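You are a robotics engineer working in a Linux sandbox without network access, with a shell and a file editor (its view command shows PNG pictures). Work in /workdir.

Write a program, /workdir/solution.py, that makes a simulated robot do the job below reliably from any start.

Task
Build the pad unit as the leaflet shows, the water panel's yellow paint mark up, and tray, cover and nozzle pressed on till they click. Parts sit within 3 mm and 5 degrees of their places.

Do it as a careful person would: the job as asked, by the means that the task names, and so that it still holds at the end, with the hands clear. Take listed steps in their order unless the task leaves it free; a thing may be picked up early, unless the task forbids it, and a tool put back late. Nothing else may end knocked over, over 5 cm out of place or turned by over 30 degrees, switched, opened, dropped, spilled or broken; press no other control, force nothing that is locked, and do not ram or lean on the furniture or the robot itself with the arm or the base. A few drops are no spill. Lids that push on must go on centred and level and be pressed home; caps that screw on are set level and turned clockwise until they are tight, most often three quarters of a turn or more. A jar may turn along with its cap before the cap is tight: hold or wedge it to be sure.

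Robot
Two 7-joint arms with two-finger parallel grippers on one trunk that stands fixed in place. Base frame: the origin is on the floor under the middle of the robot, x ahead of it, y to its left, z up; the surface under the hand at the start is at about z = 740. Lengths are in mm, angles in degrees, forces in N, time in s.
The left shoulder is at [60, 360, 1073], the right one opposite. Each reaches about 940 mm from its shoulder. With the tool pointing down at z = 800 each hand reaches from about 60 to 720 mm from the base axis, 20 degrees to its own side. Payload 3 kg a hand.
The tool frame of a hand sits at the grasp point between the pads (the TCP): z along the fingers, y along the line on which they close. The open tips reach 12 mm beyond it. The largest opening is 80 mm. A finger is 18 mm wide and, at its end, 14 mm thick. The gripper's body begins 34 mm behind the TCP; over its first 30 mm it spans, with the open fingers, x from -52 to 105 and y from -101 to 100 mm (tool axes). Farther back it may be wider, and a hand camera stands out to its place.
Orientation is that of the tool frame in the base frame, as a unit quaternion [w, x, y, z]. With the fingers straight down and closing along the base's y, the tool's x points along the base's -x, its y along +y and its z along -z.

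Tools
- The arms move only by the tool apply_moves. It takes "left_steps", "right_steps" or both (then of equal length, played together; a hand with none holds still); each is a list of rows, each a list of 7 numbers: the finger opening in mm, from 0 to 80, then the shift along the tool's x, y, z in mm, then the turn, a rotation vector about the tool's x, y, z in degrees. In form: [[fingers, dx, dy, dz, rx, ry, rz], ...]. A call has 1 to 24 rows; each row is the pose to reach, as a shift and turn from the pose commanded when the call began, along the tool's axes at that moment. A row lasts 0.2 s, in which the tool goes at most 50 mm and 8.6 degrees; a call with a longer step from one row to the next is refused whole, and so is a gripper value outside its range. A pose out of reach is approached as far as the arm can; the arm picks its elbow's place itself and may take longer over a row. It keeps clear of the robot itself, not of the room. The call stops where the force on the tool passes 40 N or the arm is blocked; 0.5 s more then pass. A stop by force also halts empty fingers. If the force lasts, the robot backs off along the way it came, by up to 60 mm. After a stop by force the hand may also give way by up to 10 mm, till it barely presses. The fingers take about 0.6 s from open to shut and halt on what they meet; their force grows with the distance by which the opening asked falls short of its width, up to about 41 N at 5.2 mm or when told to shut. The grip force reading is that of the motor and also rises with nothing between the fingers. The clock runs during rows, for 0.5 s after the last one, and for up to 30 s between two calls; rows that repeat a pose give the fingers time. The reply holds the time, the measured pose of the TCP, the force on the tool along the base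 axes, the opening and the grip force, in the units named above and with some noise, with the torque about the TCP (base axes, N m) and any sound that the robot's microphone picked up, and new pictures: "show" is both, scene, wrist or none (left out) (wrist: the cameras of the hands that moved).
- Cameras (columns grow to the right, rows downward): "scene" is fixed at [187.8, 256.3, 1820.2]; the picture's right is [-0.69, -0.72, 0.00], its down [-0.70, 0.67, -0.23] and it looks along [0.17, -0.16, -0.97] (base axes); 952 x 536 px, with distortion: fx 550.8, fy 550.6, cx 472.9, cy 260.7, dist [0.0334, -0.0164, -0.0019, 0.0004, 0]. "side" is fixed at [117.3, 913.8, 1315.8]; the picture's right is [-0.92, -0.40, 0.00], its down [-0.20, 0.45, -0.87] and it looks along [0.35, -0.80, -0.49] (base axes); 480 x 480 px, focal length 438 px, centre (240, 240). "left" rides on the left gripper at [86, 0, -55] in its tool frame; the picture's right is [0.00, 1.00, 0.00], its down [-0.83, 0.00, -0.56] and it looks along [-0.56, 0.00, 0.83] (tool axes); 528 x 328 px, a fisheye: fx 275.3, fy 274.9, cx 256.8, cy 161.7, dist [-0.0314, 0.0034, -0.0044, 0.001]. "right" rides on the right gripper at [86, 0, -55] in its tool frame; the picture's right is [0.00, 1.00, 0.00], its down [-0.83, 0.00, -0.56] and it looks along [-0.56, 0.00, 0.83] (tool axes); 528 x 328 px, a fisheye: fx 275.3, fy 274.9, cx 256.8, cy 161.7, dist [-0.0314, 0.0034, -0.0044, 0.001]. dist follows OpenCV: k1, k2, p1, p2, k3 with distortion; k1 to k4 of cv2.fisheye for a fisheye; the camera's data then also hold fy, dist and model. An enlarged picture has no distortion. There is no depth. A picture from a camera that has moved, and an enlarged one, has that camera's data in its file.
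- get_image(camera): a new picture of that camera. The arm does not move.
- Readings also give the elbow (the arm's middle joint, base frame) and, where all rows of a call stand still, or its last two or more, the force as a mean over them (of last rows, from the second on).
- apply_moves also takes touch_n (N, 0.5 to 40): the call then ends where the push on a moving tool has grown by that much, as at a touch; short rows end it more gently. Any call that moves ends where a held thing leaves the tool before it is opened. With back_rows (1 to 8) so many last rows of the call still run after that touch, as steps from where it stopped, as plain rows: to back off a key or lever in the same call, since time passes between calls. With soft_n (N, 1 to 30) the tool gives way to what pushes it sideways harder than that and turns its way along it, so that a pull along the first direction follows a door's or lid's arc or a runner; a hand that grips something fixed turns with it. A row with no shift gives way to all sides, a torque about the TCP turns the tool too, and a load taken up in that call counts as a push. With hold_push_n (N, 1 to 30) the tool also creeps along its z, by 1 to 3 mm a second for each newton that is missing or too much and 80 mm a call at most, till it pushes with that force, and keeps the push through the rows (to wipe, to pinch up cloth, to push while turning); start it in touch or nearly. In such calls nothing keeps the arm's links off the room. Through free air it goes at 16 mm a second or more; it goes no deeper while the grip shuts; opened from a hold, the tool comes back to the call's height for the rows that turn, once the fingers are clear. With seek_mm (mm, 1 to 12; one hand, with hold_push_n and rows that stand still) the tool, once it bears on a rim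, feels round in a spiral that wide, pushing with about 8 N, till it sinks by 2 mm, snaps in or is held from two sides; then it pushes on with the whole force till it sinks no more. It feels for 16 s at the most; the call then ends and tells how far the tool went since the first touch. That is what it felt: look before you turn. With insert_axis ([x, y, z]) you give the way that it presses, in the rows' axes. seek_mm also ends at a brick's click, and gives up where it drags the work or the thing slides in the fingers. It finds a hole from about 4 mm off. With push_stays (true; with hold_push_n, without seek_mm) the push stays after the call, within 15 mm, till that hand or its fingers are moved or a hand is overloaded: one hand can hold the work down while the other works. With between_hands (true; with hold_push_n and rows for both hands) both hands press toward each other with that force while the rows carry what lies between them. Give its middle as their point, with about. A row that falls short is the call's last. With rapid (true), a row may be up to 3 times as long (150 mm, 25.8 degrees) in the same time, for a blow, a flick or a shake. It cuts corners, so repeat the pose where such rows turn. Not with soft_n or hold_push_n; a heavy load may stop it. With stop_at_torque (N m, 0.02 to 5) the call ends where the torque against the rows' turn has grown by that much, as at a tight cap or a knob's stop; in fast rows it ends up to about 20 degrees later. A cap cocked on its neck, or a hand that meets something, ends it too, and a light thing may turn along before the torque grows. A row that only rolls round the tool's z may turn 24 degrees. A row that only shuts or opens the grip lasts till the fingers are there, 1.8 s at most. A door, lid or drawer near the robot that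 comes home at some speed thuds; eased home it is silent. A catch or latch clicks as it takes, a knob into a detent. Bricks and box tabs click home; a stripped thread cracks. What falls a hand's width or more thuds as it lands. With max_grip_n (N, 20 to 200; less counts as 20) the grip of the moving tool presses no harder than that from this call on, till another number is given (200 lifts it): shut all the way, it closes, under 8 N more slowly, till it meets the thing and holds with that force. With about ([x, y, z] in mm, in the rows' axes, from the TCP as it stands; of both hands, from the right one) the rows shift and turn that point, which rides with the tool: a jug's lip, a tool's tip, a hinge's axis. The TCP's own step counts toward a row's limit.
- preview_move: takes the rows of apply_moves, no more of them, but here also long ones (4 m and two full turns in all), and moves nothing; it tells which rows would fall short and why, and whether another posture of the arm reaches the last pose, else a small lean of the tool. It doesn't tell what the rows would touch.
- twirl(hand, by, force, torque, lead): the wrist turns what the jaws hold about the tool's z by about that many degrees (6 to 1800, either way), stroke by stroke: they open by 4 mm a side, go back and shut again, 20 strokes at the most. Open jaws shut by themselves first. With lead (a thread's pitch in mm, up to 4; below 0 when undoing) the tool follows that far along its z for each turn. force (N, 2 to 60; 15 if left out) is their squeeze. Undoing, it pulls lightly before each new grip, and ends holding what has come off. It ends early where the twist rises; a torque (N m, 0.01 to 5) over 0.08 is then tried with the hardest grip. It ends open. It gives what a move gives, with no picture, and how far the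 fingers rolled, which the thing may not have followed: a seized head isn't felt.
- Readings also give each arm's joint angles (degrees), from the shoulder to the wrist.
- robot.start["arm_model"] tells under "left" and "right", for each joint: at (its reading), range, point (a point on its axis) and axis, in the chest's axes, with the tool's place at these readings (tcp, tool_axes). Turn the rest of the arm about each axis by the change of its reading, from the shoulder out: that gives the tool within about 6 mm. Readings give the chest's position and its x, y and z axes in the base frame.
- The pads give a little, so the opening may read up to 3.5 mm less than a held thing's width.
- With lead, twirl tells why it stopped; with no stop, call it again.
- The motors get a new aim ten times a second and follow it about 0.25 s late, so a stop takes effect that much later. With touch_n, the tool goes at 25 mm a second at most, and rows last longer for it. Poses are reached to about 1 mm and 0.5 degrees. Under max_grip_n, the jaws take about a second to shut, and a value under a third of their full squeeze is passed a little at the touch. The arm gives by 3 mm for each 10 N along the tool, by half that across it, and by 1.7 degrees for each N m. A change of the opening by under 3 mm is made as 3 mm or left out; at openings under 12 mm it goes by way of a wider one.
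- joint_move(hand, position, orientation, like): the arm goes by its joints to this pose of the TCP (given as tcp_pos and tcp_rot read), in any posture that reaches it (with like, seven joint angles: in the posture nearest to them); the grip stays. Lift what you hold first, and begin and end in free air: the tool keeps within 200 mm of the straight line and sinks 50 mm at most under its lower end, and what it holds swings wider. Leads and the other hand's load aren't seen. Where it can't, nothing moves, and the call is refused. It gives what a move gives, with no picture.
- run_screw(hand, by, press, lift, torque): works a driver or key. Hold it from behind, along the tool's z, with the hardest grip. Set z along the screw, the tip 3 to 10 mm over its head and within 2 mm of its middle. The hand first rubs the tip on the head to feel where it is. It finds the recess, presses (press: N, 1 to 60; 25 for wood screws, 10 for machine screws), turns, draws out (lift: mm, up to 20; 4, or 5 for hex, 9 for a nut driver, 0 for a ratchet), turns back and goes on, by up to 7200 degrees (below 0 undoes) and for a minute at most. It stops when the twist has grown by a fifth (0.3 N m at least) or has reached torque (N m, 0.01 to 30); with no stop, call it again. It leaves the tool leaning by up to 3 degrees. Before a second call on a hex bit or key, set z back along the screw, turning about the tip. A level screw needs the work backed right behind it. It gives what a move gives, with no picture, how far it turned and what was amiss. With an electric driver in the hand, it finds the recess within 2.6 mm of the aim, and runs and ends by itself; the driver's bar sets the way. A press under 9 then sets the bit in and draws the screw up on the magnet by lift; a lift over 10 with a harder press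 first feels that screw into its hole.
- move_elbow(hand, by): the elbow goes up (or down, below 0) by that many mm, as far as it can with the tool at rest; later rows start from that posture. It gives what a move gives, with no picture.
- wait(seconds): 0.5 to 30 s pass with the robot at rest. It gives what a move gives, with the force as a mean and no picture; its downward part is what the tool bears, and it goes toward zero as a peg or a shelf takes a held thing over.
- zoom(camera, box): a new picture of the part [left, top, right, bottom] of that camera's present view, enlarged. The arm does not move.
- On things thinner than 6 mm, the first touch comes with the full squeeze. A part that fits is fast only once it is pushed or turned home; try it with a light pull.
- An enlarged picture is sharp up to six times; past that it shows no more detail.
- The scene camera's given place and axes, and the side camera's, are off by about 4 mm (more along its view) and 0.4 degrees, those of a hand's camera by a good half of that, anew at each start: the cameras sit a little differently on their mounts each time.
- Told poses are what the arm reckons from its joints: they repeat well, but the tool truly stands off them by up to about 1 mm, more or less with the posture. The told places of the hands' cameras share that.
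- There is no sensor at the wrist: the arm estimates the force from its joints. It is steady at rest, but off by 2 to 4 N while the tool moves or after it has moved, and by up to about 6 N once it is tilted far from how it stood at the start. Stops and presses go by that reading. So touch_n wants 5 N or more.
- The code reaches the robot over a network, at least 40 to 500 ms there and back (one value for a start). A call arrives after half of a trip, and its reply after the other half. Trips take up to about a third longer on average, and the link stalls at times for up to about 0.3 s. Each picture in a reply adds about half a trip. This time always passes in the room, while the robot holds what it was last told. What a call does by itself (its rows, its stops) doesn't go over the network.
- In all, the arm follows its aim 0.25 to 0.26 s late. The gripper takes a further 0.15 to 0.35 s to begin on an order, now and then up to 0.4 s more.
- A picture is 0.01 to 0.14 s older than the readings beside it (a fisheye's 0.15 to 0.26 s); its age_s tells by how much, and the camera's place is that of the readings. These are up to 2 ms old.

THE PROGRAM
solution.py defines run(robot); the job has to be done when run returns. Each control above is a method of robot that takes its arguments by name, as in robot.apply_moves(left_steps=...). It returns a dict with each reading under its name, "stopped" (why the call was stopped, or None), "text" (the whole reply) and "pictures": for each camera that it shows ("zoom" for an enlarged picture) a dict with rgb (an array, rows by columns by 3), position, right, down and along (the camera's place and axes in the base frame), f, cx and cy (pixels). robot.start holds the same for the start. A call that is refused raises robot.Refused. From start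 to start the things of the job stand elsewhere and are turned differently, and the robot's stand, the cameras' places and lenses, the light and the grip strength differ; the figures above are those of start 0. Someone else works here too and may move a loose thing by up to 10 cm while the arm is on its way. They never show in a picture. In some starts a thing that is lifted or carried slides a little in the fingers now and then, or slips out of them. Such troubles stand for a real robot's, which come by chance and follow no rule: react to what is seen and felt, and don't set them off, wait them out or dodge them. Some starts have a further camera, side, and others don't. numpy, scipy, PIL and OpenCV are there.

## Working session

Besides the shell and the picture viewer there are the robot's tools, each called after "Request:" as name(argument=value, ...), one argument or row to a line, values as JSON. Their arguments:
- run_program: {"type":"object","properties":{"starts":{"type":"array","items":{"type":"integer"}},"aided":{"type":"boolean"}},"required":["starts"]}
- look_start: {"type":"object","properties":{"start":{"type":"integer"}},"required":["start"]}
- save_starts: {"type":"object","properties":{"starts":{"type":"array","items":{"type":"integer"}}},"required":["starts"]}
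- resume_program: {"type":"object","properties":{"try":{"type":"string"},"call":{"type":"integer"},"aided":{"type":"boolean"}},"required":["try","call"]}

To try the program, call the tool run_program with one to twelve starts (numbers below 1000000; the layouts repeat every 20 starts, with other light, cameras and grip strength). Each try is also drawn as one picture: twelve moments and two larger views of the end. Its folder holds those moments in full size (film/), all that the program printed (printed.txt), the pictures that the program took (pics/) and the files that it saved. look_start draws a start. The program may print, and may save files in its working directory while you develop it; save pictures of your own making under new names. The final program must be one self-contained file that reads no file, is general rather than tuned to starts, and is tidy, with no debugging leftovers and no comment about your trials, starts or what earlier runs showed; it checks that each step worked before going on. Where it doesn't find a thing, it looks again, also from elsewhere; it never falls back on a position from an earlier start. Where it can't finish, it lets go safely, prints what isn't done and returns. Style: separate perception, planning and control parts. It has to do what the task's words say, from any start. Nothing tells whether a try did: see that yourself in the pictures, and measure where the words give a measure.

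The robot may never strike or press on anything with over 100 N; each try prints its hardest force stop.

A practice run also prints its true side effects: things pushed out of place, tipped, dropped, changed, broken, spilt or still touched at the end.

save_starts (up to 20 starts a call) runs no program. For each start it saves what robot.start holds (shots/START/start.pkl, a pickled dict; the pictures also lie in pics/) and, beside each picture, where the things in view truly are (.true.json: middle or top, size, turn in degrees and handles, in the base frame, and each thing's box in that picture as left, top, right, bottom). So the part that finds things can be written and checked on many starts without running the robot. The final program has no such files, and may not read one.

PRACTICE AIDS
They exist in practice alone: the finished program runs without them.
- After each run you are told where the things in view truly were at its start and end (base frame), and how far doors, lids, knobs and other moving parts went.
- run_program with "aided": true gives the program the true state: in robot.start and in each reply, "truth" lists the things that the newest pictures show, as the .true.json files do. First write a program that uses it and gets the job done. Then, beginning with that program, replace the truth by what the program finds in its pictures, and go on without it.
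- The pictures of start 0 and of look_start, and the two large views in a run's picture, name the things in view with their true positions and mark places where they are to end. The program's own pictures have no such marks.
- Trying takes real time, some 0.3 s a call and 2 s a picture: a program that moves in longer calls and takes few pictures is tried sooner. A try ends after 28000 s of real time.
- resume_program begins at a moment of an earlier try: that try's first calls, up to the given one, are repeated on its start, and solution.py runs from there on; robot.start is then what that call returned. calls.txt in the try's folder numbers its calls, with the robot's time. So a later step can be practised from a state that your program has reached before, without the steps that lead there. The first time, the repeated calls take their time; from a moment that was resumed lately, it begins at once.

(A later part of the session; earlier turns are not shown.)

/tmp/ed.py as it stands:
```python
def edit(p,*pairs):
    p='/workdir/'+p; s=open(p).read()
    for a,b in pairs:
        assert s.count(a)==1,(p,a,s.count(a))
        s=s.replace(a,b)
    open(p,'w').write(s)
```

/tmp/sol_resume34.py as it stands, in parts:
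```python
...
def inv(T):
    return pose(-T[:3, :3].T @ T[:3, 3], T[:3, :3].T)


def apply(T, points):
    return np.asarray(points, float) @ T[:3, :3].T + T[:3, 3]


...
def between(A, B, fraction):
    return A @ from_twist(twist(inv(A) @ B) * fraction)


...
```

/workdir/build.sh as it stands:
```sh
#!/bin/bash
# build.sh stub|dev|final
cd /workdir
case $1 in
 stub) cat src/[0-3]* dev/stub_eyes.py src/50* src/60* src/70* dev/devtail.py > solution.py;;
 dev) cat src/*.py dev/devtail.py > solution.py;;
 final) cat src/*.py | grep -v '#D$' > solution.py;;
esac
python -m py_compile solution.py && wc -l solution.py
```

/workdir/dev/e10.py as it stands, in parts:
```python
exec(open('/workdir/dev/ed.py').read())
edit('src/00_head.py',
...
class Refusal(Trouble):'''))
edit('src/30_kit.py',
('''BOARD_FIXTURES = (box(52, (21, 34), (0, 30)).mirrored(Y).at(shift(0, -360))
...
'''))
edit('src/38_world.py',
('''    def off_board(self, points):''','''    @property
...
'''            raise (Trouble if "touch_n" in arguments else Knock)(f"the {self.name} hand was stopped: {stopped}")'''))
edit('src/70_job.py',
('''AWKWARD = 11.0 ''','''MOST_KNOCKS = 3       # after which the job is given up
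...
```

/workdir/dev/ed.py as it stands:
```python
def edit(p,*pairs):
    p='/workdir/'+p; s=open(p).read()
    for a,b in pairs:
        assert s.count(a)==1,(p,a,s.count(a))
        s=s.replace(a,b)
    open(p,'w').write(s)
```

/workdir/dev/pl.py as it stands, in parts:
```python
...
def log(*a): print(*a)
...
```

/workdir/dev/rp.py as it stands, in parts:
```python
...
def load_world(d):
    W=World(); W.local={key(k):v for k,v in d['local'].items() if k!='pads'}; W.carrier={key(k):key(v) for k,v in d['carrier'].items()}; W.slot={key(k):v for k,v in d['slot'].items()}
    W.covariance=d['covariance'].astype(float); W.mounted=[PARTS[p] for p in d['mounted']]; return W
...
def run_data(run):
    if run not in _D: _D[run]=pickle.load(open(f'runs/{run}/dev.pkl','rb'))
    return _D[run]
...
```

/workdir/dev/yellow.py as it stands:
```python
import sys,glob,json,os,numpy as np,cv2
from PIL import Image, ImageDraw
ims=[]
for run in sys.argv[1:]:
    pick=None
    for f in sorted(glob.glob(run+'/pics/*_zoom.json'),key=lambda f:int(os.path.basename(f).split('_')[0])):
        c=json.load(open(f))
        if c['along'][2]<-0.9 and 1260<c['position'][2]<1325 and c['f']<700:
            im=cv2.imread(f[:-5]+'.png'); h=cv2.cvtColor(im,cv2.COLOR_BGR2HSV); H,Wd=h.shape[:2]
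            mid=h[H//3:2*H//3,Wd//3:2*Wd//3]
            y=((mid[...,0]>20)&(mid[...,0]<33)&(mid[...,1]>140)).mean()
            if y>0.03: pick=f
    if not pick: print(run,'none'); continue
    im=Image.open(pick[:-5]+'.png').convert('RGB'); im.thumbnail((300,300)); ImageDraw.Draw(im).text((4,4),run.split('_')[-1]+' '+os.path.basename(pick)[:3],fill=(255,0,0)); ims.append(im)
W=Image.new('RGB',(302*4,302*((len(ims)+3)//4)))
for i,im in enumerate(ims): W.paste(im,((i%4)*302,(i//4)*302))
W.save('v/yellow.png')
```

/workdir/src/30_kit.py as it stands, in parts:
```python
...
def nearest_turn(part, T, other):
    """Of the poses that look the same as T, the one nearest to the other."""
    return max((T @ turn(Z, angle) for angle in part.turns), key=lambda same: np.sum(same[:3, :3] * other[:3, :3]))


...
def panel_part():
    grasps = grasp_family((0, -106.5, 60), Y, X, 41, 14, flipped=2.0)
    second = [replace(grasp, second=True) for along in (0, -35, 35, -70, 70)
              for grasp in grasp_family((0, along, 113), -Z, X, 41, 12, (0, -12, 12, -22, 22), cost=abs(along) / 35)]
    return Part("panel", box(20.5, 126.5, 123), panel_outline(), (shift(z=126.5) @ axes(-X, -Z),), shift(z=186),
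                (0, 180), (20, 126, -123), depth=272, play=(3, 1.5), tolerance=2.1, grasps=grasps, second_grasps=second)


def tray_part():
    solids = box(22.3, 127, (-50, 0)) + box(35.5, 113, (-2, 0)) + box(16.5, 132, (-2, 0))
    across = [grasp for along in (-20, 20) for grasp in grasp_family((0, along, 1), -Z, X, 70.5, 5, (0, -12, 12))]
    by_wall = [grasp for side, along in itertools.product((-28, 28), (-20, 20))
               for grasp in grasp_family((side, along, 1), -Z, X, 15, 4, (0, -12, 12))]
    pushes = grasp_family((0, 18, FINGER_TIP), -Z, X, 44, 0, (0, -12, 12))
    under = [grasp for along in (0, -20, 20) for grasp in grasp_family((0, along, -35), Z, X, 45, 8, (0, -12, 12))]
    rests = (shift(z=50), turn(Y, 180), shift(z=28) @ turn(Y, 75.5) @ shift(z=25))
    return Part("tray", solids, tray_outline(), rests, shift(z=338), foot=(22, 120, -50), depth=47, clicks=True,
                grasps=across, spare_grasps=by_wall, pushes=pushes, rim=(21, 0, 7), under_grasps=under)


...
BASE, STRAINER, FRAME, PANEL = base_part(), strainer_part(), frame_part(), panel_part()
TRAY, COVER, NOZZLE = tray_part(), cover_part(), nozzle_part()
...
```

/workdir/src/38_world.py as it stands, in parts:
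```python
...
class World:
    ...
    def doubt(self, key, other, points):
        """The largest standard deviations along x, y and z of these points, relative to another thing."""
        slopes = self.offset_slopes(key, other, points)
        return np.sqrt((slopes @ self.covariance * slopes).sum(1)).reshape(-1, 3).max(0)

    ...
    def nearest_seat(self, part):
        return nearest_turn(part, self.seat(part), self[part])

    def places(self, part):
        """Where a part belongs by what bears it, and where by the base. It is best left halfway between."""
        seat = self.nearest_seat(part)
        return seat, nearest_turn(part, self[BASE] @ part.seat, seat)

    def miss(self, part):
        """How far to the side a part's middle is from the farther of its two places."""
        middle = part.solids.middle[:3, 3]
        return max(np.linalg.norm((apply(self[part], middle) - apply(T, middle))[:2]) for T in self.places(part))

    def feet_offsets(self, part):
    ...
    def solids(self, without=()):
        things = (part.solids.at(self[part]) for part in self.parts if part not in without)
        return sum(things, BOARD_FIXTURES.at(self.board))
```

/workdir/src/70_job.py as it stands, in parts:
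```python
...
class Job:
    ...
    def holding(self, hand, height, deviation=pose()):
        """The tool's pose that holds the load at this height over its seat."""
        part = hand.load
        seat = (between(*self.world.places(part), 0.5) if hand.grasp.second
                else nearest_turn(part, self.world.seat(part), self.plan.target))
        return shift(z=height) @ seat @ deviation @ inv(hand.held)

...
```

```bash
cd /workdir; python - <<'E'
import cv2,numpy as np
ims=[cv2.imread(f'runs/048_start{n}/film.png') for n in (157,167)]
print(ims[0].shape)
cv2.imwrite('v/m.png',np.vstack([cv2.resize(i[600:,:],None,fx=1.5,fy=1.5,interpolation=cv2.INTER_CUBIC) for i in ims]))
E
python dev/yellow.py runs/048_start*; ls runs/048_start157 runs/048_start157/film; ls runs/048_start157/pics | tail -4
```

```text
(1000, 1280, 3)
runs/048_start157:
calls.txt
film
film.png
pics
printed.txt
solution.py

runs/048_start157/film:
00_0s.png
01_38s.png
02_61s.png
03_99s.png
04_139s.png
05_197s.png
06_251s.png
07_346s.png
08_476s.png
09_622s.png
10_691s.png
11_790s.png
506_zoom.json
506_zoom.png
507_zoom.json
507_zoom.png
```

View /workdir/v/m.png

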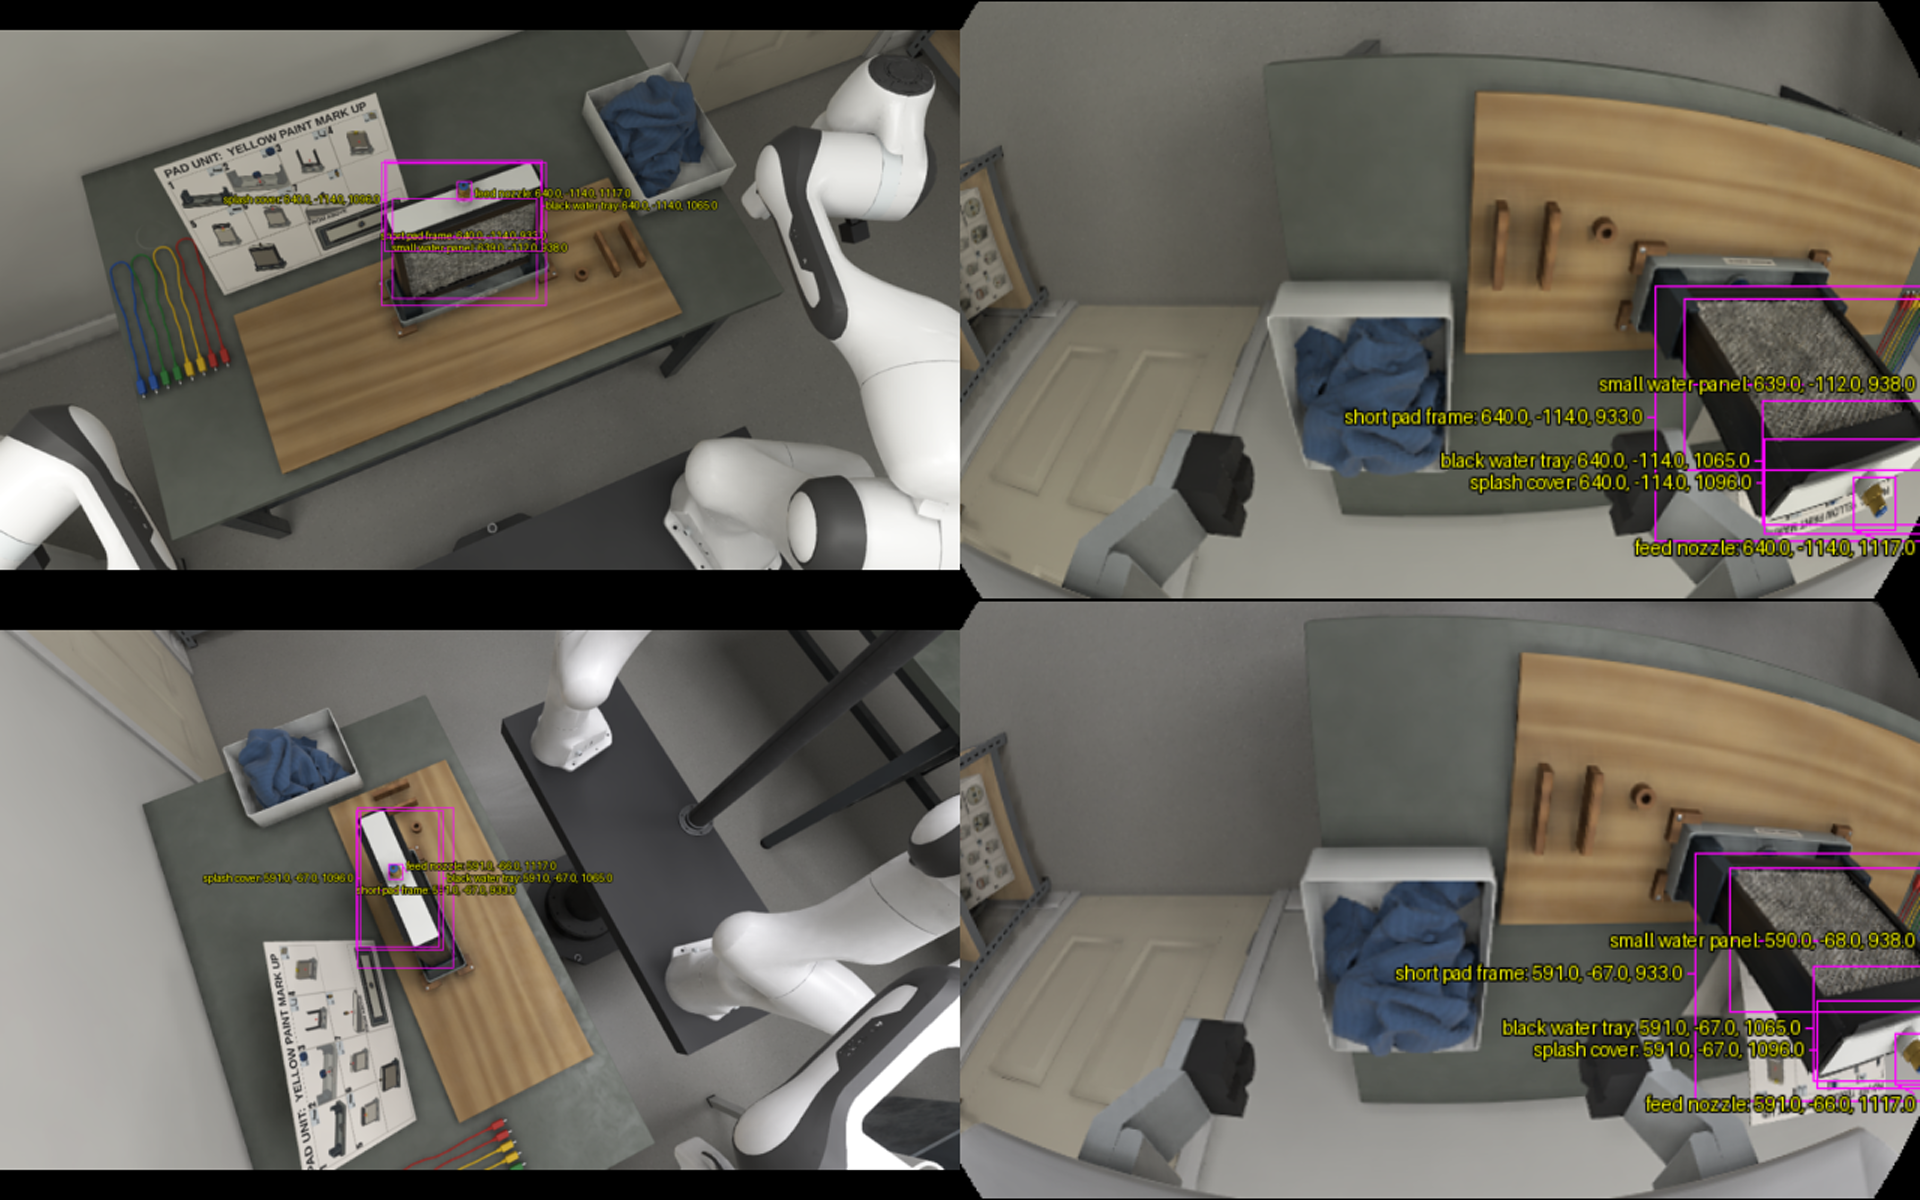

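View /workdir/v/yellow.png

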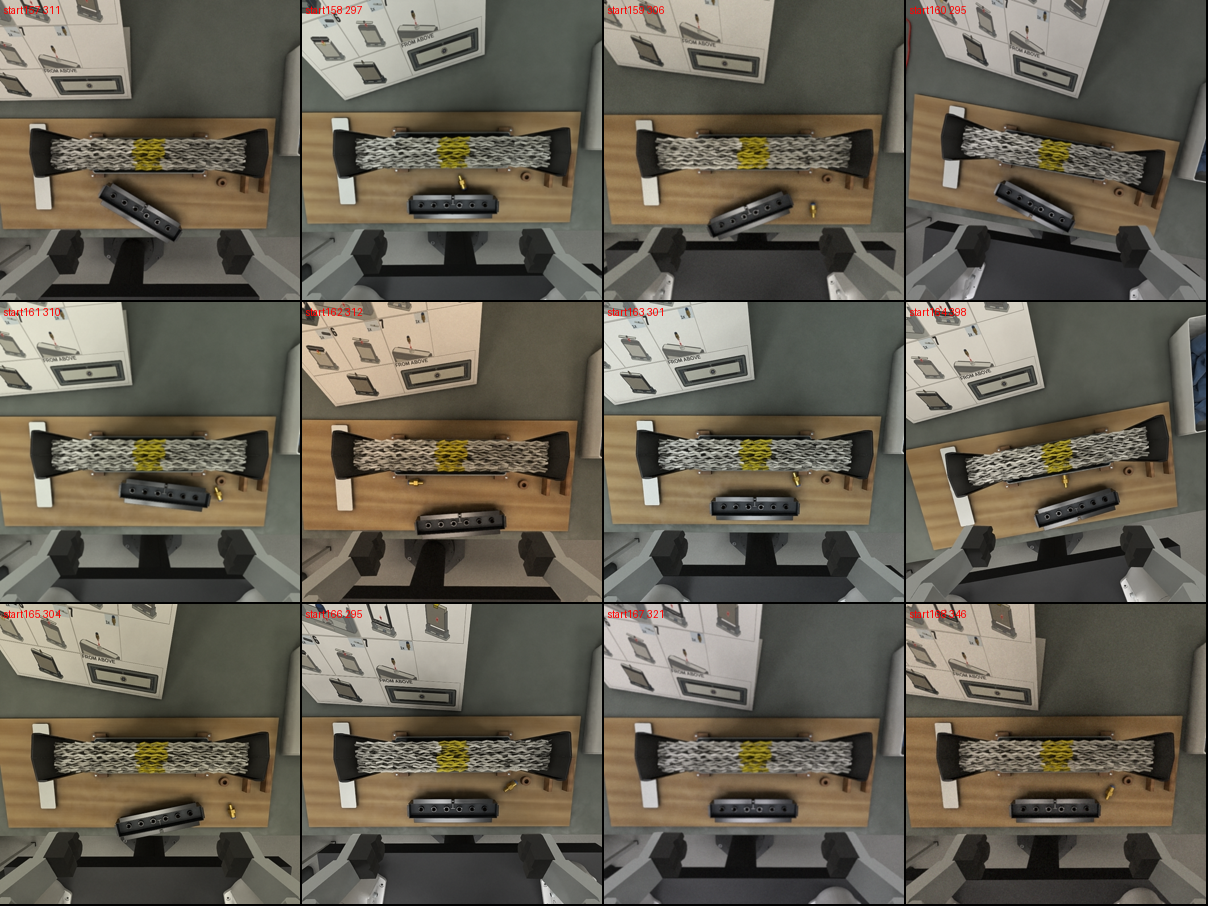

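```bash
cd /workdir; export OMP_NUM_THREADS=1; cat > /tmp/q.py <<'E'
exec(open('/workdir/dev/rp.py').read())
import re
for f in sorted(glob.glob('runs/038*/log.txt')+glob.glob('runs/04*/log.txt')):
    run=f.split('/')[1]; L=open(f).read()
    g=re.findall(r'gauge \[(.*?)\] \[(.*?)\]',L)
    if not g: continue
    fits=run_data(run)['fits']; out=[]
    G=[F for F in fits if F['tag']=='track' and F['parts']==['frame','base']]
    for (a,b),F in zip(g,G):
        m=(np.array(a.split(),float)+np.array(b.split(),float))/2; W=load_world(F['post'])
        out.append('p-f %s f-b %s'%(np.round(m,1),np.round(apply(inv(W[BASE])@W[FRAME],[0,0,140])[:2],1)))
    T=[F for F in fits if F['parts']==['tray','frame','base']]
    W=load_world(T[-1]['post']); 
    d=re.findall(r'> panel off \[(.*?)\] doubt.*\n.* down',L)
    print(run,' | '.join(out),'after tray f-b',np.round(apply(inv(W[BASE])@W[FRAME],[0,0,140])[:2],1),'%.2f'%T[-1]['support']['base'],'aimed',[np.array(x.split(),float)[:2] for x in d])
E
python /tmp/q.py
```

```text
038_start101 p-f [0.8 0.4] f-b [-0.8  1. ] after tray f-b [ 0.3 -1. ] 0.78 aimed [array([ 0.3, -0.6])]
038_start102 p-f [0.3 0.5] f-b [-0.5 -0.2] after tray f-b [ 0.2 -0.4] 0.74 aimed [array([0.5, 0.1])]
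038_start103 p-f [-0.2 -1.2] f-b [-0.5  0.8] after tray f-b [0.6 1.5] 0.61 aimed [array([-0.2, -0.3])]
038_start104 p-f [-1.3  1.1] f-b [-0.6 -0. ] | p-f [-0.8 -1. ] f-b [-0.8 -0.5] after tray f-b [0.9 1.6] 0.66 aimed [array([0.7, 0. ]), array([ 0.3, -0.1])]
038_start105 p-f [0.5 0.4] f-b [-0.7 -1. ] after tray f-b [ 0.8 -0.2] 0.51 aimed [array([1. , 0.3])]
038_start106 p-f [ 0.9 -0.2] f-b [-0.4  0.2] after tray f-b [ 0.4 -0.7] 0.65 aimed [array([0.1, 0.1])]
038_start107 p-f [-0.  -0.3] f-b [ 1.  -0.8] after tray f-b [1.5 1. ] 0.61 aimed [array([0.1, 0.4])]
038_start108 p-f [-0.3  0.3] f-b [ 0.6 -0.7] after tray f-b [0.5 0.9] 0.71 aimed [array([ 0.2, -0.5])]
038_start109 p-f [-1.   0.4] f-b [-0.7 -0.4] after tray f-b [1.3 0.6] 0.63 aimed [array([-0.3,  0.3])]
038_start110 p-f [-0.4  0.3] f-b [0.9 0.7] after tray f-b [ 1.  -1.1] 0.66 aimed [array([ 0.2, -0.7])]
038_start111 p-f [-0.4 -0.9] f-b [-0.3 -0. ] after tray f-b [1.1 1.5] 0.76 aimed [array([-0.8, -0.1])]
038_start112 p-f [0. 0.] f-b [-0.6 -0.5] after tray f-b [0.8 1.6] 0.71 aimed [array([0.4, 0.3])]
043_start103 p-f [-0.6 -0. ] f-b [-0.4 -0.3] after tray f-b [ 0.9 -1.5] 0.73 aimed [array([-0.6,  0.3])]
043_start124 p-f [-0.2  0.4] f-b [-0.6  0.5] after tray f-b [0.8 1.1] 0.73 aimed [array([0.3, 0.5])]
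043_start129 p-f [-1.9  1.2] f-b [-0.9 -0.2] | p-f [-0.   0.2] f-b [ 0.4 -0.7] after tray f-b [0.9 0.3] 0.66 aimed [array([ 0.3, -0.3]), array([ 0.9, -0.1])]
043_start135 p-f [ 0.4 -0.1] f-b [ 1.2 -0.1] after tray f-b [-0.8  0.8] 0.73 aimed [array([0.6, 0. ])]
043_start136 p-f [0.7 0.1] f-b [-1.4  0.5] after tray f-b [-0.4 -0.6] 0.77 aimed [array([ 0.5, -0.7])]
043_start76 p-f [ 0.2 -1. ] f-b [0.4 1.4] after tray f-b [ 0.6 -0.3] 0.72 aimed [array([ 0.5, -0.1])]
046_start153 p-f [ 2.3 -1.1] f-b [-0.8  0.4] | p-f [1.4 0. ] f-b [-1.7  0.9] after tray f-b [1.2 1. ] 0.65 aimed [array([1.3, 0.2]), array([ 0.3, -0.4])]
047_start138 p-f [-0.8  1.5] f-b [-0.5 -1.6] after tray f-b [ 0.7 -0.4] 0.64 aimed [array([-0.3,  0.7])]
047_start141 p-f [0.7 0.4] f-b [-1.2 -0.3] after tray f-b [ 0.2 -1. ] 0.69 aimed [array([-0.4,  0.1])]
047_start145 p-f [-0.8 -0.2] f-b [-1.   0.3] after tray f-b [0.6 1.8] 0.77 aimed [array([ 1., -1.])]
047_start149 p-f [-0.9  0.4] f-b [-0.2  0. ] after tray f-b [0.9 0.5] 0.74 aimed [array([ 0.1, -0.5])]
047_start153 p-f [ 0.1 -0.1] f-b [-0.6  0.2] after tray f-b [0.9 1.7] 0.68 aimed [array([-0.4,  0.3])]
047_start156 p-f [-0.5 -0.4] f-b [0.4 0.2] after tray f-b [ 1.6 -0.9] 0.70 aimed [array([0. , 0.9])]
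```

```bash
cd /workdir; export OMP_NUM_THREADS=1; cat > /tmp/q.py <<'E'
exec(open('/workdir/dev/rp.py').read())
import re
for f in sorted(glob.glob('runs/038*/log.txt')+glob.glob('runs/04*/log.txt')):
    run=f.split('/')[1]; L=open(f).read()
    fits=run_data(run)['fits']
    T=[F for F in fits if F['parts']==['tray','frame','base']]
    if len(T)<2: continue
    held=[F for F in T if F['post']['carrier']['tray']!='base'][-1]; W0=load_world(held['post']); W=load_world(T[-1]['post']); tool=W0[W0.carrier[TRAY]]
    fb=lambda W:np.round(apply(inv(W[BASE])@W[FRAME],[0,0,140])[:2],1)
    part=L[L.rfind('> tray off'):]; part=part[:part.find('FINAL')]
    print(run,W0.carrier[TRAY][0],'grip y %.0f'%(inv(W0[TRAY])@tool)[1,3],'z',np.round(W0[BASE][:3,:3].T@tool[:3,2],2)[:2],'before',fb(W0),'after',fb(W),'|',' '.join(re.findall(r' ((?:down|press|pushed) .*)',part)).replace('  ',' ').replace('  ',' '))
E
python /tmp/q.py
```

```text
038_start101 r grip y -20 z [ 0.01 -0.  ] before [-0.2  0.4] after [ 0.3 -1. ] | down [-0.8 0.2 2.8] False [-0.3 -0.3 -0.3] press [0.6 0.3 0.9] True [-0.3 -0.5 1.1]
038_start102 r grip y -20 z [0.01 0.01] before [-0.6  0. ] after [ 0.2 -0.4] | down [-0.2 -0.2 0.5] False [-0.8 -2.1 1.9] press [ 0.7 -0.1 -1.2] True [ 1.1 -3.9 1.9]
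038_start103 l grip y 20 z [0.01 0.  ] before [0. 1.] after [0.6 1.5] | down [-0.6 0. 1.6] False [ 1. -0.1 0.8] press [ 0.9 -1.1 -0.2] True [ 2.3 0.1 -0.3]
038_start104 l grip y 20 z [0. 0.] before [0.3 0.2] after [0.9 1.6] | down [-1. -0.1 2.7] False [-2. -0.3 1.8] press [ 0.3 -0.1 0.9] True [-2. -0.1 3. ]
038_start105 l grip y 20 z [0.01 0.  ] before [-0.2 -1.1] after [ 0.8 -0.2] | down [-0.6 0.2 3.2] False [ 1. -1.7 2.3] press [ 0.5 -0.3 1.4] True [ 0.8 -1.4 1.6]
038_start106 l grip y -20 z [0.01 0.  ] before [0.3 0.2] after [ 0.4 -0.7] | down [-0. -0.7 1.1] False [-0.4 0. 0.7] press [ 0.4 -0.7 -0.2] True [-1.1 -1.8 1.3]
038_start107 l grip y 20 z [ 0.01 -0.01] before [ 0.4 -0.2] after [1.5 1. ] | down [-0.9 0.2 3.4] False [ 0.3 -0.6 -0.7] press [ 0.7 -0.3 1.9] True [-1.2 -2.4 1.7]
038_start108 l grip y 21 z [ 0.01 -0.04] before [0.1 0.2] after [0.5 0.9] | down [-1.1 0.2 2.3] False [ 0.7 -1.4 0.5] press [ 1. -0.5 -1.2] True [-0.2 0.6 1.6]
038_start109 l grip y 20 z [-0.  0.] before [ 0.3 -0.2] after [1.3 0.6] | down [-0.5 -0.7 2.9] False [ 0.3 -1.5 1.2] press [ 0.4 -1.1 1.5] True [-0.5 -1.8 1.5]
038_start110 r grip y -20 z [0.01 0.  ] before [ 0.4 -0.1] after [ 1.  -1.1] | down [-0.6 0.1 2.4] False [1.2 0.1 0.2] press [-0.2 0.5 1.3] True [ 1.1 -1. 0.9]
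038_start111 l grip y 20 z [0.02 0.  ] before [0.4 0.9] after [1.1 1.5] | down [-0.5 -0.1 2.9] False [-0.1 -1.2 0.4] press [ 0.3 -1. 0.9] True [ 0. -3. 3.3]
038_start112 l grip y 20 z [0. 0.] before [0.6 0.3] after [0.8 1.6] | down [-0.3 0.1 3.4] False [ 1.3 0.5 -1.8] press [-0.3 -1.3 1.7] True [-1.9 -1.1 2.2]
040_start90 r grip y -20 z [ 0.01 -0.  ] before [0.4 0.2] after [-0.1 -0.7] | down [-0.7 -0.2 1.2] False [-0.6 0.8 -0.2] press [ 0.3 0.4 -0.4] True [-1.3 -0.3 1.6]
043_start103 r grip y -20 z [ 0.02 -0.01] before [ 0.4 -0.2] after [ 0.9 -1.5] | down [-0.7 -0.3 3.2] False [0.9 1.7 2. ] press [ 0.5 -0.1 1.3] True [ 1.5 -0.3 2.8]
043_start124 l grip y 21 z [ 0.01 -0.05] before [0.4 0.7] after [0.8 1.1] | down [-1. -0.1 2.6] False [-0.2 0. 3.1] press [ 1. -0.4 0.6] True [-0.4 0.7 0.9]
043_start129 l grip y 20 z [0.01 0.  ] before [0.  0.1] after [0.9 0.3] | down [-0.7 0.6 2.5] False [0.1 0.9 1.1] press [ 1.3 -1.2 0.9] True [-0.3 3.6 1. ]
043_start135 l grip y 21 z [ 0.01 -0.07] before [ 0.3 -0.2] after [-0.8  0.8] | down [-0.7 0.1 1. ] False [-0.7 -0.7 0.6] press [ 1.4 -0.6 -1.5] True [-2.1 0.4 0.6]
043_start136 r grip y -20 z [ 0.01 -0.01] before [-0.2  0.3] after [-0.4 -0.6] | down [ 0.2 -0.5 1. ] False [ 0.6 -0.5 1.5] press [ 1. -0.2 -0.8] True [-0.4 -1.1 0.7]
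043_start76 r grip y -19 z [ 0.01 -0.01] before [0.5 0.5] after [ 0.6 -0.3] | down [-0.8 0.4 3.3] False [ 1.3 2.9 -1.1] press [0.8 0.2 1.6] True [0.5 1.1 0.1]
046_start153 l grip y 23 z [ 0.02 -0.  ] before [0.3 0.2] after [1.2 1. ] | down [-1. -0.5 3.2] False [ 2.5 -1.3 1.5] press [ 1. -0.7 1.3] True [ 2.4 -0.1 0.2]
047_start138 l grip y 21 z [ 0.01 -0.05] before [ 0.7 -1.9] after [ 0.7 -0.4] | down [-0.4 -0.7 2. ] False [ 0.1 -1.3 1.7] press [0.3 0.4 0.2] True [0.5 0.1 1. ]
047_start141 r grip y -20 z [ 0.01 -0.  ] before [0. 0.] after [ 0.2 -1. ] | down [-0.2 -0.4 1.6] False [-2.5 -0.7 -1.4] press [ 1.2 0.6 -0.3] True [-2.3 -1.1 0.5]
047_start145 l grip y 20 z [0.01 0.01] before [-0.   0.9] after [0.6 1.8] | down [-0.7 -0.1 2.5] False [0.8 0.3 1.1] press [ 0.8 -0.6 1. ] True [1.2 0.5 0.2]
047_start149 l grip y 20 z [ 0. -0.] before [0.7 0.3] after [0.9 0.5] | down [-0.6 -0.6 1.3] False [0.6 1.1 0. ] press [ 0.6 -1. 0.1] True [ 0. 0.1 -0.1]
047_start153 l grip y 20 z [ 0.01 -0.01] before [0.6 0.8] after [0.9 1.7] | down [-0.8 -0.2 2.5] False [0.9 0.1 0.7] press [ 0.2 -1.5 1. ] True [ 1.9 -0.9 1.8]
047_start156 r grip y -20 z [ 0.01 -0.  ] before [1.  0.3] after [ 1.6 -0.9] | down [-0.8 0.3 3.1] False [-0.2 0.2 -0.2] press [0. 0.3 1.1] True [-0.7 -1.2 0.7]
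```

```bash
cd /workdir; grep -n "places(part)\|\.places(\|\.miss(" src/*.py; cat > dev/e11.py <<'E'
exec(open('/workdir/dev/ed.py').read())
edit('src/38_world.py',
('''    def places(self, part):
        """Where a part belongs by what bears it, and where by the base. It is best left halfway between."""
        seat = self.nearest_seat(part)
        return seat, nearest_turn(part, self[BASE] @ part.seat, seat)

    def miss(self, part):
        """How far to the side a part's middle is from the farther of its two places."""
        middle = part.solids.middle[:3, 3]
        return max(np.linalg.norm((apply(self[part], middle) - apply(T, middle))[:2]) for T in self.places(part))
''','''    def miss(self, part):
        """How far to the side a part's middle is from where it belongs."""
        middle = part.solids.middle[:3, 3]
        return np.linalg.norm((apply(self[part], middle) - apply(self.nearest_seat(part), middle))[:2])
'''))
edit('src/70_job.py',
('''        seat = (between(*self.world.places(part), 0.5) if hand.grasp.second
                else nearest_turn(part, self.world.seat(part), self.plan.target))
''','''        seat = nearest_turn(part, self.world.seat(part), self.world[part] if hand.grasp.second else self.plan.target)
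'''))
edit('src/30_kit.py',
('tolerance=2.1','tolerance=1.3'),
('across = [grasp for along in (-20, 20)','across = [grasp for along in (-12, 12)'))
E
python dev/e11.py; ./build.sh dev
```

```text
src/38_world.py:162:        return max(np.linalg.norm((apply(self[part], middle) - apply(T, middle))[:2]) for T in self.places(part))
src/70_job.py:225:        places = self.planner.free_places(part)
src/70_job.py:258:                places = self.planner.free_places(part)
src/70_job.py:277:        seat = (between(*self.world.places(part), 0.5) if hand.grasp.second
src/70_job.py:401:        log('miss', part.name, '%.1f' % self.world.miss(part))  #D
src/70_job.py:402:        return self.is_down(part) and self.world.miss(part) < part.tolerance + 0.5 * self.corrections
2679 solution.py
```

Request:
run_program(
  starts=[157,167,165,163,159,162],
  aided=true,
)

```text
start 157: the program ran to its end; ended at 870 s after 507 calls; force stops 0; side effects: none; picture: runs/049_start157/film.png
truly, at the start (base frame, mm): drain strainer middle [496.0, -321.0, 764.0], turned -108.0 degrees; short pad frame middle [579.0, 207.0, 780.0], turned -90.0 degrees; small water panel middle [580.0, -430.0, 878.0], turned -32.0 degrees; black water tray middle [475.0, -92.0, 777.0], turned -122.0 degrees; splash cover middle [605.0, 207.0, 765.0], turned 0.0 degrees; feed nozzle middle [617.0, -379.0, 762.0], turned -120.0 degrees; pad leaflet middle [901.0, 147.0, 873.0], turned -89.0 degrees; blue work t-shirt middle [808.0, -608.0, 788.0], its own corners (two of the hem, then the upper outer ends) [[799.0, -514.0, 749.0], [827.0, -618.0, 746.0], [678.0, -527.0, 756.0], [867.0, -539.0, 745.0]], the middle of its top edge [776.0, -717.0, 749.0], 12% lying open; white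 laundry tote middle [785.0, -616.0, 777.0], turned -180.0 degrees; drain base middle [640.0, -115.0, 804.0], turned -90.0 degrees; pad kit board middle [580.0, -70.0, 761.0], turned -90.0 degrees
truly, at the end (base frame, mm): drain strainer middle [640.0, -115.0, 770.0], turned -48.0 degrees; short pad frame middle [639.0, -114.0, 933.0], turned -90.0 degrees; small water panel middle [639.0, -115.0, 938.0], turned -90.0 degrees; black water tray middle [639.0, -114.0, 1065.0], turned -90.0 degrees; splash cover middle [639.0, -114.0, 1096.0], turned -90.0 degrees; feed nozzle middle [639.0, -114.0, 1117.0], turned 90.0 degrees
Trouble: the panel did not sit well.
The pad unit is built.

start 167: the program ran to its end; ended at 706 s after 484 calls; force stops 0; side effects: none; picture: runs/049_start167/film.png
truly, at the start (base frame, mm): drain strainer middle [464.0, -275.0, 764.0], turned -105.0 degrees; short pad frame middle [529.0, 257.0, 780.0], turned -90.0 degrees; small water panel middle [530.0, -380.0, 878.0], turned -31.0 degrees; black water tray middle [430.0, -65.0, 777.0], turned -90.0 degrees; splash cover middle [555.0, 257.0, 765.0], turned 0.0 degrees; feed nozzle middle [560.0, -312.0, 762.0], turned -16.0 degrees; drain base middle [590.0, -65.0, 804.0], turned -90.0 degrees; pad leaflet middle [848.0, 132.0, 873.0], turned -99.0 degrees; pad kit board middle [530.0, -20.0, 761.0], turned -90.0 degrees; blue work t-shirt middle [758.0, -558.0, 788.0], its own corners (two of the hem, then the upper outer ends) [[749.0, -464.0, 749.0], [777.0, -568.0, 746.0], [628.0, -477.0, 756.0], [817.0, -489.0, 745.0]], the middle of its top edge [726.0, -667.0, 749.0], 12% lying open; white laundry tote middle [735.0, -566.0, 777.0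], turned -180.0 degrees
truly, at the end (base frame, mm): drain strainer middle [591.0, -66.0, 770.0], turned -75.0 degrees; short pad frame middle [590.0, -64.0, 933.0], turned -90.0 degrees; small water panel middle [590.0, -65.0, 938.0], turned -90.0 degrees; black water tray middle [590.0, -64.0, 1065.0], turned -90.0 degrees; splash cover middle [590.0, -64.0, 1096.0], turned -90.0 degrees; feed nozzle middle [590.0, -64.0, 1117.0], turned 150.0 degrees
Trouble: the nozzle slipped out of the fingers.
The pad unit is built.

start 165: the program ran to its end; ended at 524 s after 409 calls; force stops 0; side effects: none; picture: runs/049_start165/film.png
truly, at the start (base frame, mm): drain strainer middle [414.0, -208.0, 764.0], turned 7.0 degrees; short pad frame middle [479.0, 307.0, 780.0], turned -90.0 degrees; small water panel middle [480.0, -330.0, 878.0], turned -64.0 degrees; black water tray middle [349.0, -38.0, 777.0], turned 102.0 degrees; splash cover middle [505.0, 307.0, 765.0], turned 0.0 degrees; feed nozzle middle [369.0, -264.0, 762.0], turned -73.0 degrees; drain base middle [540.0, -15.0, 804.0], turned -90.0 degrees; pad kit board middle [480.0, 30.0, 761.0], turned -90.0 degrees; pad leaflet middle [832.0, 147.0, 873.0], turned -99.0 degrees; blue work t-shirt middle [708.0, -508.0, 788.0], its own corners (two of the hem, then the upper outer ends) [[699.0, -415.0, 749.0], [727.0, -518.0, 746.0], [578.0, -427.0, 756.0], [767.0, -439.0, 745.0]], the middle of its top edge [676.0, -617.0, 749.0], 12% lying open; red plug middle [574.0, 488.0, 747.0], turned -90.0 degrees; white laundry tote middle [685.0, -516.0, 777.0], turned -180.0 degrees; red plug middle [574.0, 512.0, 747.0], turned -90.0 degrees
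truly, at the end (base frame, mm): drain strainer middle [540.0, -14.0, 770.0], turned 73.0 degrees; short pad frame middle [540.0, -13.0, 933.0], turned -90.0 degrees; small water panel middle [539.0, -13.0, 938.0], turned -90.0 degrees; black water tray middle [540.0, -13.0, 1065.0], turned -90.0 degrees; splash cover middle [540.0, -13.0, 1096.0], turned -90.0 degrees; feed nozzle middle [540.0, -13.0, 1117.0], turned 90.0 degrees
The pad unit is built.

start 163: the program ran to its end; ended at 931 s after 731 calls; force stops 0; side effects: none; picture: runs/049_start163/film.png
truly, at the start (base frame, mm): drain strainer middle [491.0, -212.0, 764.0], turned -103.0 degrees; short pad frame middle [529.0, 357.0, 780.0], turned -90.0 degrees; small water panel middle [530.0, -280.0, 878.0], turned -32.0 degrees; black water tray middle [430.0, 35.0, 777.0], turned -90.0 degrees; splash cover middle [555.0, 357.0, 765.0], turned 0.0 degrees; feed nozzle middle [513.0, -92.0, 762.0], turned -69.0 degrees; drain base middle [590.0, 35.0, 804.0], turned -90.0 degrees; pad kit board middle [530.0, 80.0, 761.0], turned -90.0 degrees; blue work t-shirt middle [758.0, -458.0, 788.0], its own corners (two of the hem, then the upper outer ends) [[749.0, -365.0, 749.0], [777.0, -469.0, 746.0], [628.0, -378.0, 756.0], [817.0, -389.0, 745.0]], the middle of its top edge [725.0, -567.0, 749.0], 12% lying open; white laundry tote middle [735.0, -466.0, 777.0], turned -180.0 degrees
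truly, at the end (base frame, mm): drain strainer middle [589.0, 35.0, 770.0], turned -158.0 degrees; short pad frame middle [589.0, 36.0, 933.0], turned -90.0 degrees; small water panel middle [589.0, 35.0, 938.0], turned -90.0 degrees; black water tray middle [589.0, 36.0, 1065.0], turned -91.0 degrees; splash cover middle [589.0, 36.0, 1096.0], turned -90.0 degrees; feed nozzle middle [747.0, 105.0, 750.0], turned 24.0 degrees
Trouble: the nozzle slipped out of the fingers.
Trouble: the nozzle is not in the unit.
Trouble: there is no room to grasp the nozzle.
Trouble: there is no room to grasp the nozzle.
Trouble: there is no room to grasp the nozzle.
Trouble: there is no room to grasp the nozzle.
Trouble: there is no room to grasp the nozzle.
Trouble: there is no room to grasp the nozzle.
Trouble: there is no room to grasp the nozzle.
Trouble: there is no room to grasp the nozzle.
Not mounted: nozzle

start 159: the program ran to its end; ended at 687 s after 418 calls; force stops 0; side effects: none; picture: runs/049_start159/film.png
truly, at the start (base frame, mm): drain strainer middle [359.0, -186.0, 764.0], turned 89.0 degrees; short pad frame middle [429.0, 307.0, 780.0], turned -90.0 degrees; small water panel middle [430.0, -330.0, 878.0], turned -59.0 degrees; black water tray middle [306.0, 0.0, 777.0], turned -68.0 degrees; splash cover middle [455.0, 307.0, 765.0], turned 0.0 degrees; feed nozzle middle [311.0, -198.0, 762.0], turned 95.0 degrees; pad leaflet middle [808.0, 156.0, 873.0], turned -97.0 degrees; blue work t-shirt middle [658.0, -508.0, 788.0], its own corners (two of the hem, then the upper outer ends) [[649.0, -415.0, 749.0], [677.0, -518.0, 746.0], [528.0, -427.0, 756.0], [717.0, -439.0, 745.0]], the middle of its top edge [626.0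, -617.0, 749.0], 12% lying open; white laundry tote middle [635.0, -516.0, 777.0], turned -180.0 degrees; drain base middle [490.0, -15.0, 804.0], turned -90.0 degrees; pad kit board middle [430.0, 30.0, 761.0], turned -90.0 degrees; red lead middle [681.0, 501.0, 743.0]
truly, at the end (base frame, mm): drain strainer middle [489.0, -14.0, 770.0], turned 75.0 degrees; short pad frame middle [491.0, -16.0, 933.0], turned -90.0 degrees; small water panel middle [491.0, -14.0, 938.0], turned 90.0 degrees; black water tray middle [491.0, -16.0, 1065.0], turned -90.0 degrees; splash cover middle [491.0, -16.0, 1096.0], turned -90.0 degrees; feed nozzle middle [491.0, -16.0, 1117.0], turned 90.0 degrees
The pad unit is built.

start 162: the program ran to its end; ended at 836 s after 488 calls; force stops 0; side effects: none; picture: runs/049_start162/film.png
truly, at the start (base frame, mm): drain strainer middle [486.0, -315.0, 764.0], turned 78.0 degrees; short pad frame middle [579.0, 207.0, 780.0], turned -90.0 degrees; small water panel middle [580.0, -430.0, 878.0], turned -37.0 degrees; black water tray middle [448.0, -145.0, 777.0], turned -85.0 degrees; splash cover middle [605.0, 207.0, 765.0], turned 0.0 degrees; feed nozzle middle [565.0, -12.0, 762.0], turned 179.0 degrees; drain base middle [640.0, -115.0, 804.0], turned -90.0 degrees; pad kit board middle [580.0, -70.0, 761.0], turned -90.0 degrees
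truly, at the end (base frame, mm): drain strainer middle [640.0, -115.0, 770.0], turned 135.0 degrees; short pad frame middle [640.0, -116.0, 933.0], turned -90.0 degrees; small water panel middle [639.0, -116.0, 938.0], turned -90.0 degrees; black water tray middle [640.0, -116.0, 1065.0], turned -90.0 degrees; splash cover middle [640.0, -116.0, 1096.0], turned -90.0 degrees; feed nozzle middle [640.0, -116.0, 1117.0], turned 90.0 degrees
The pad unit is built.
```

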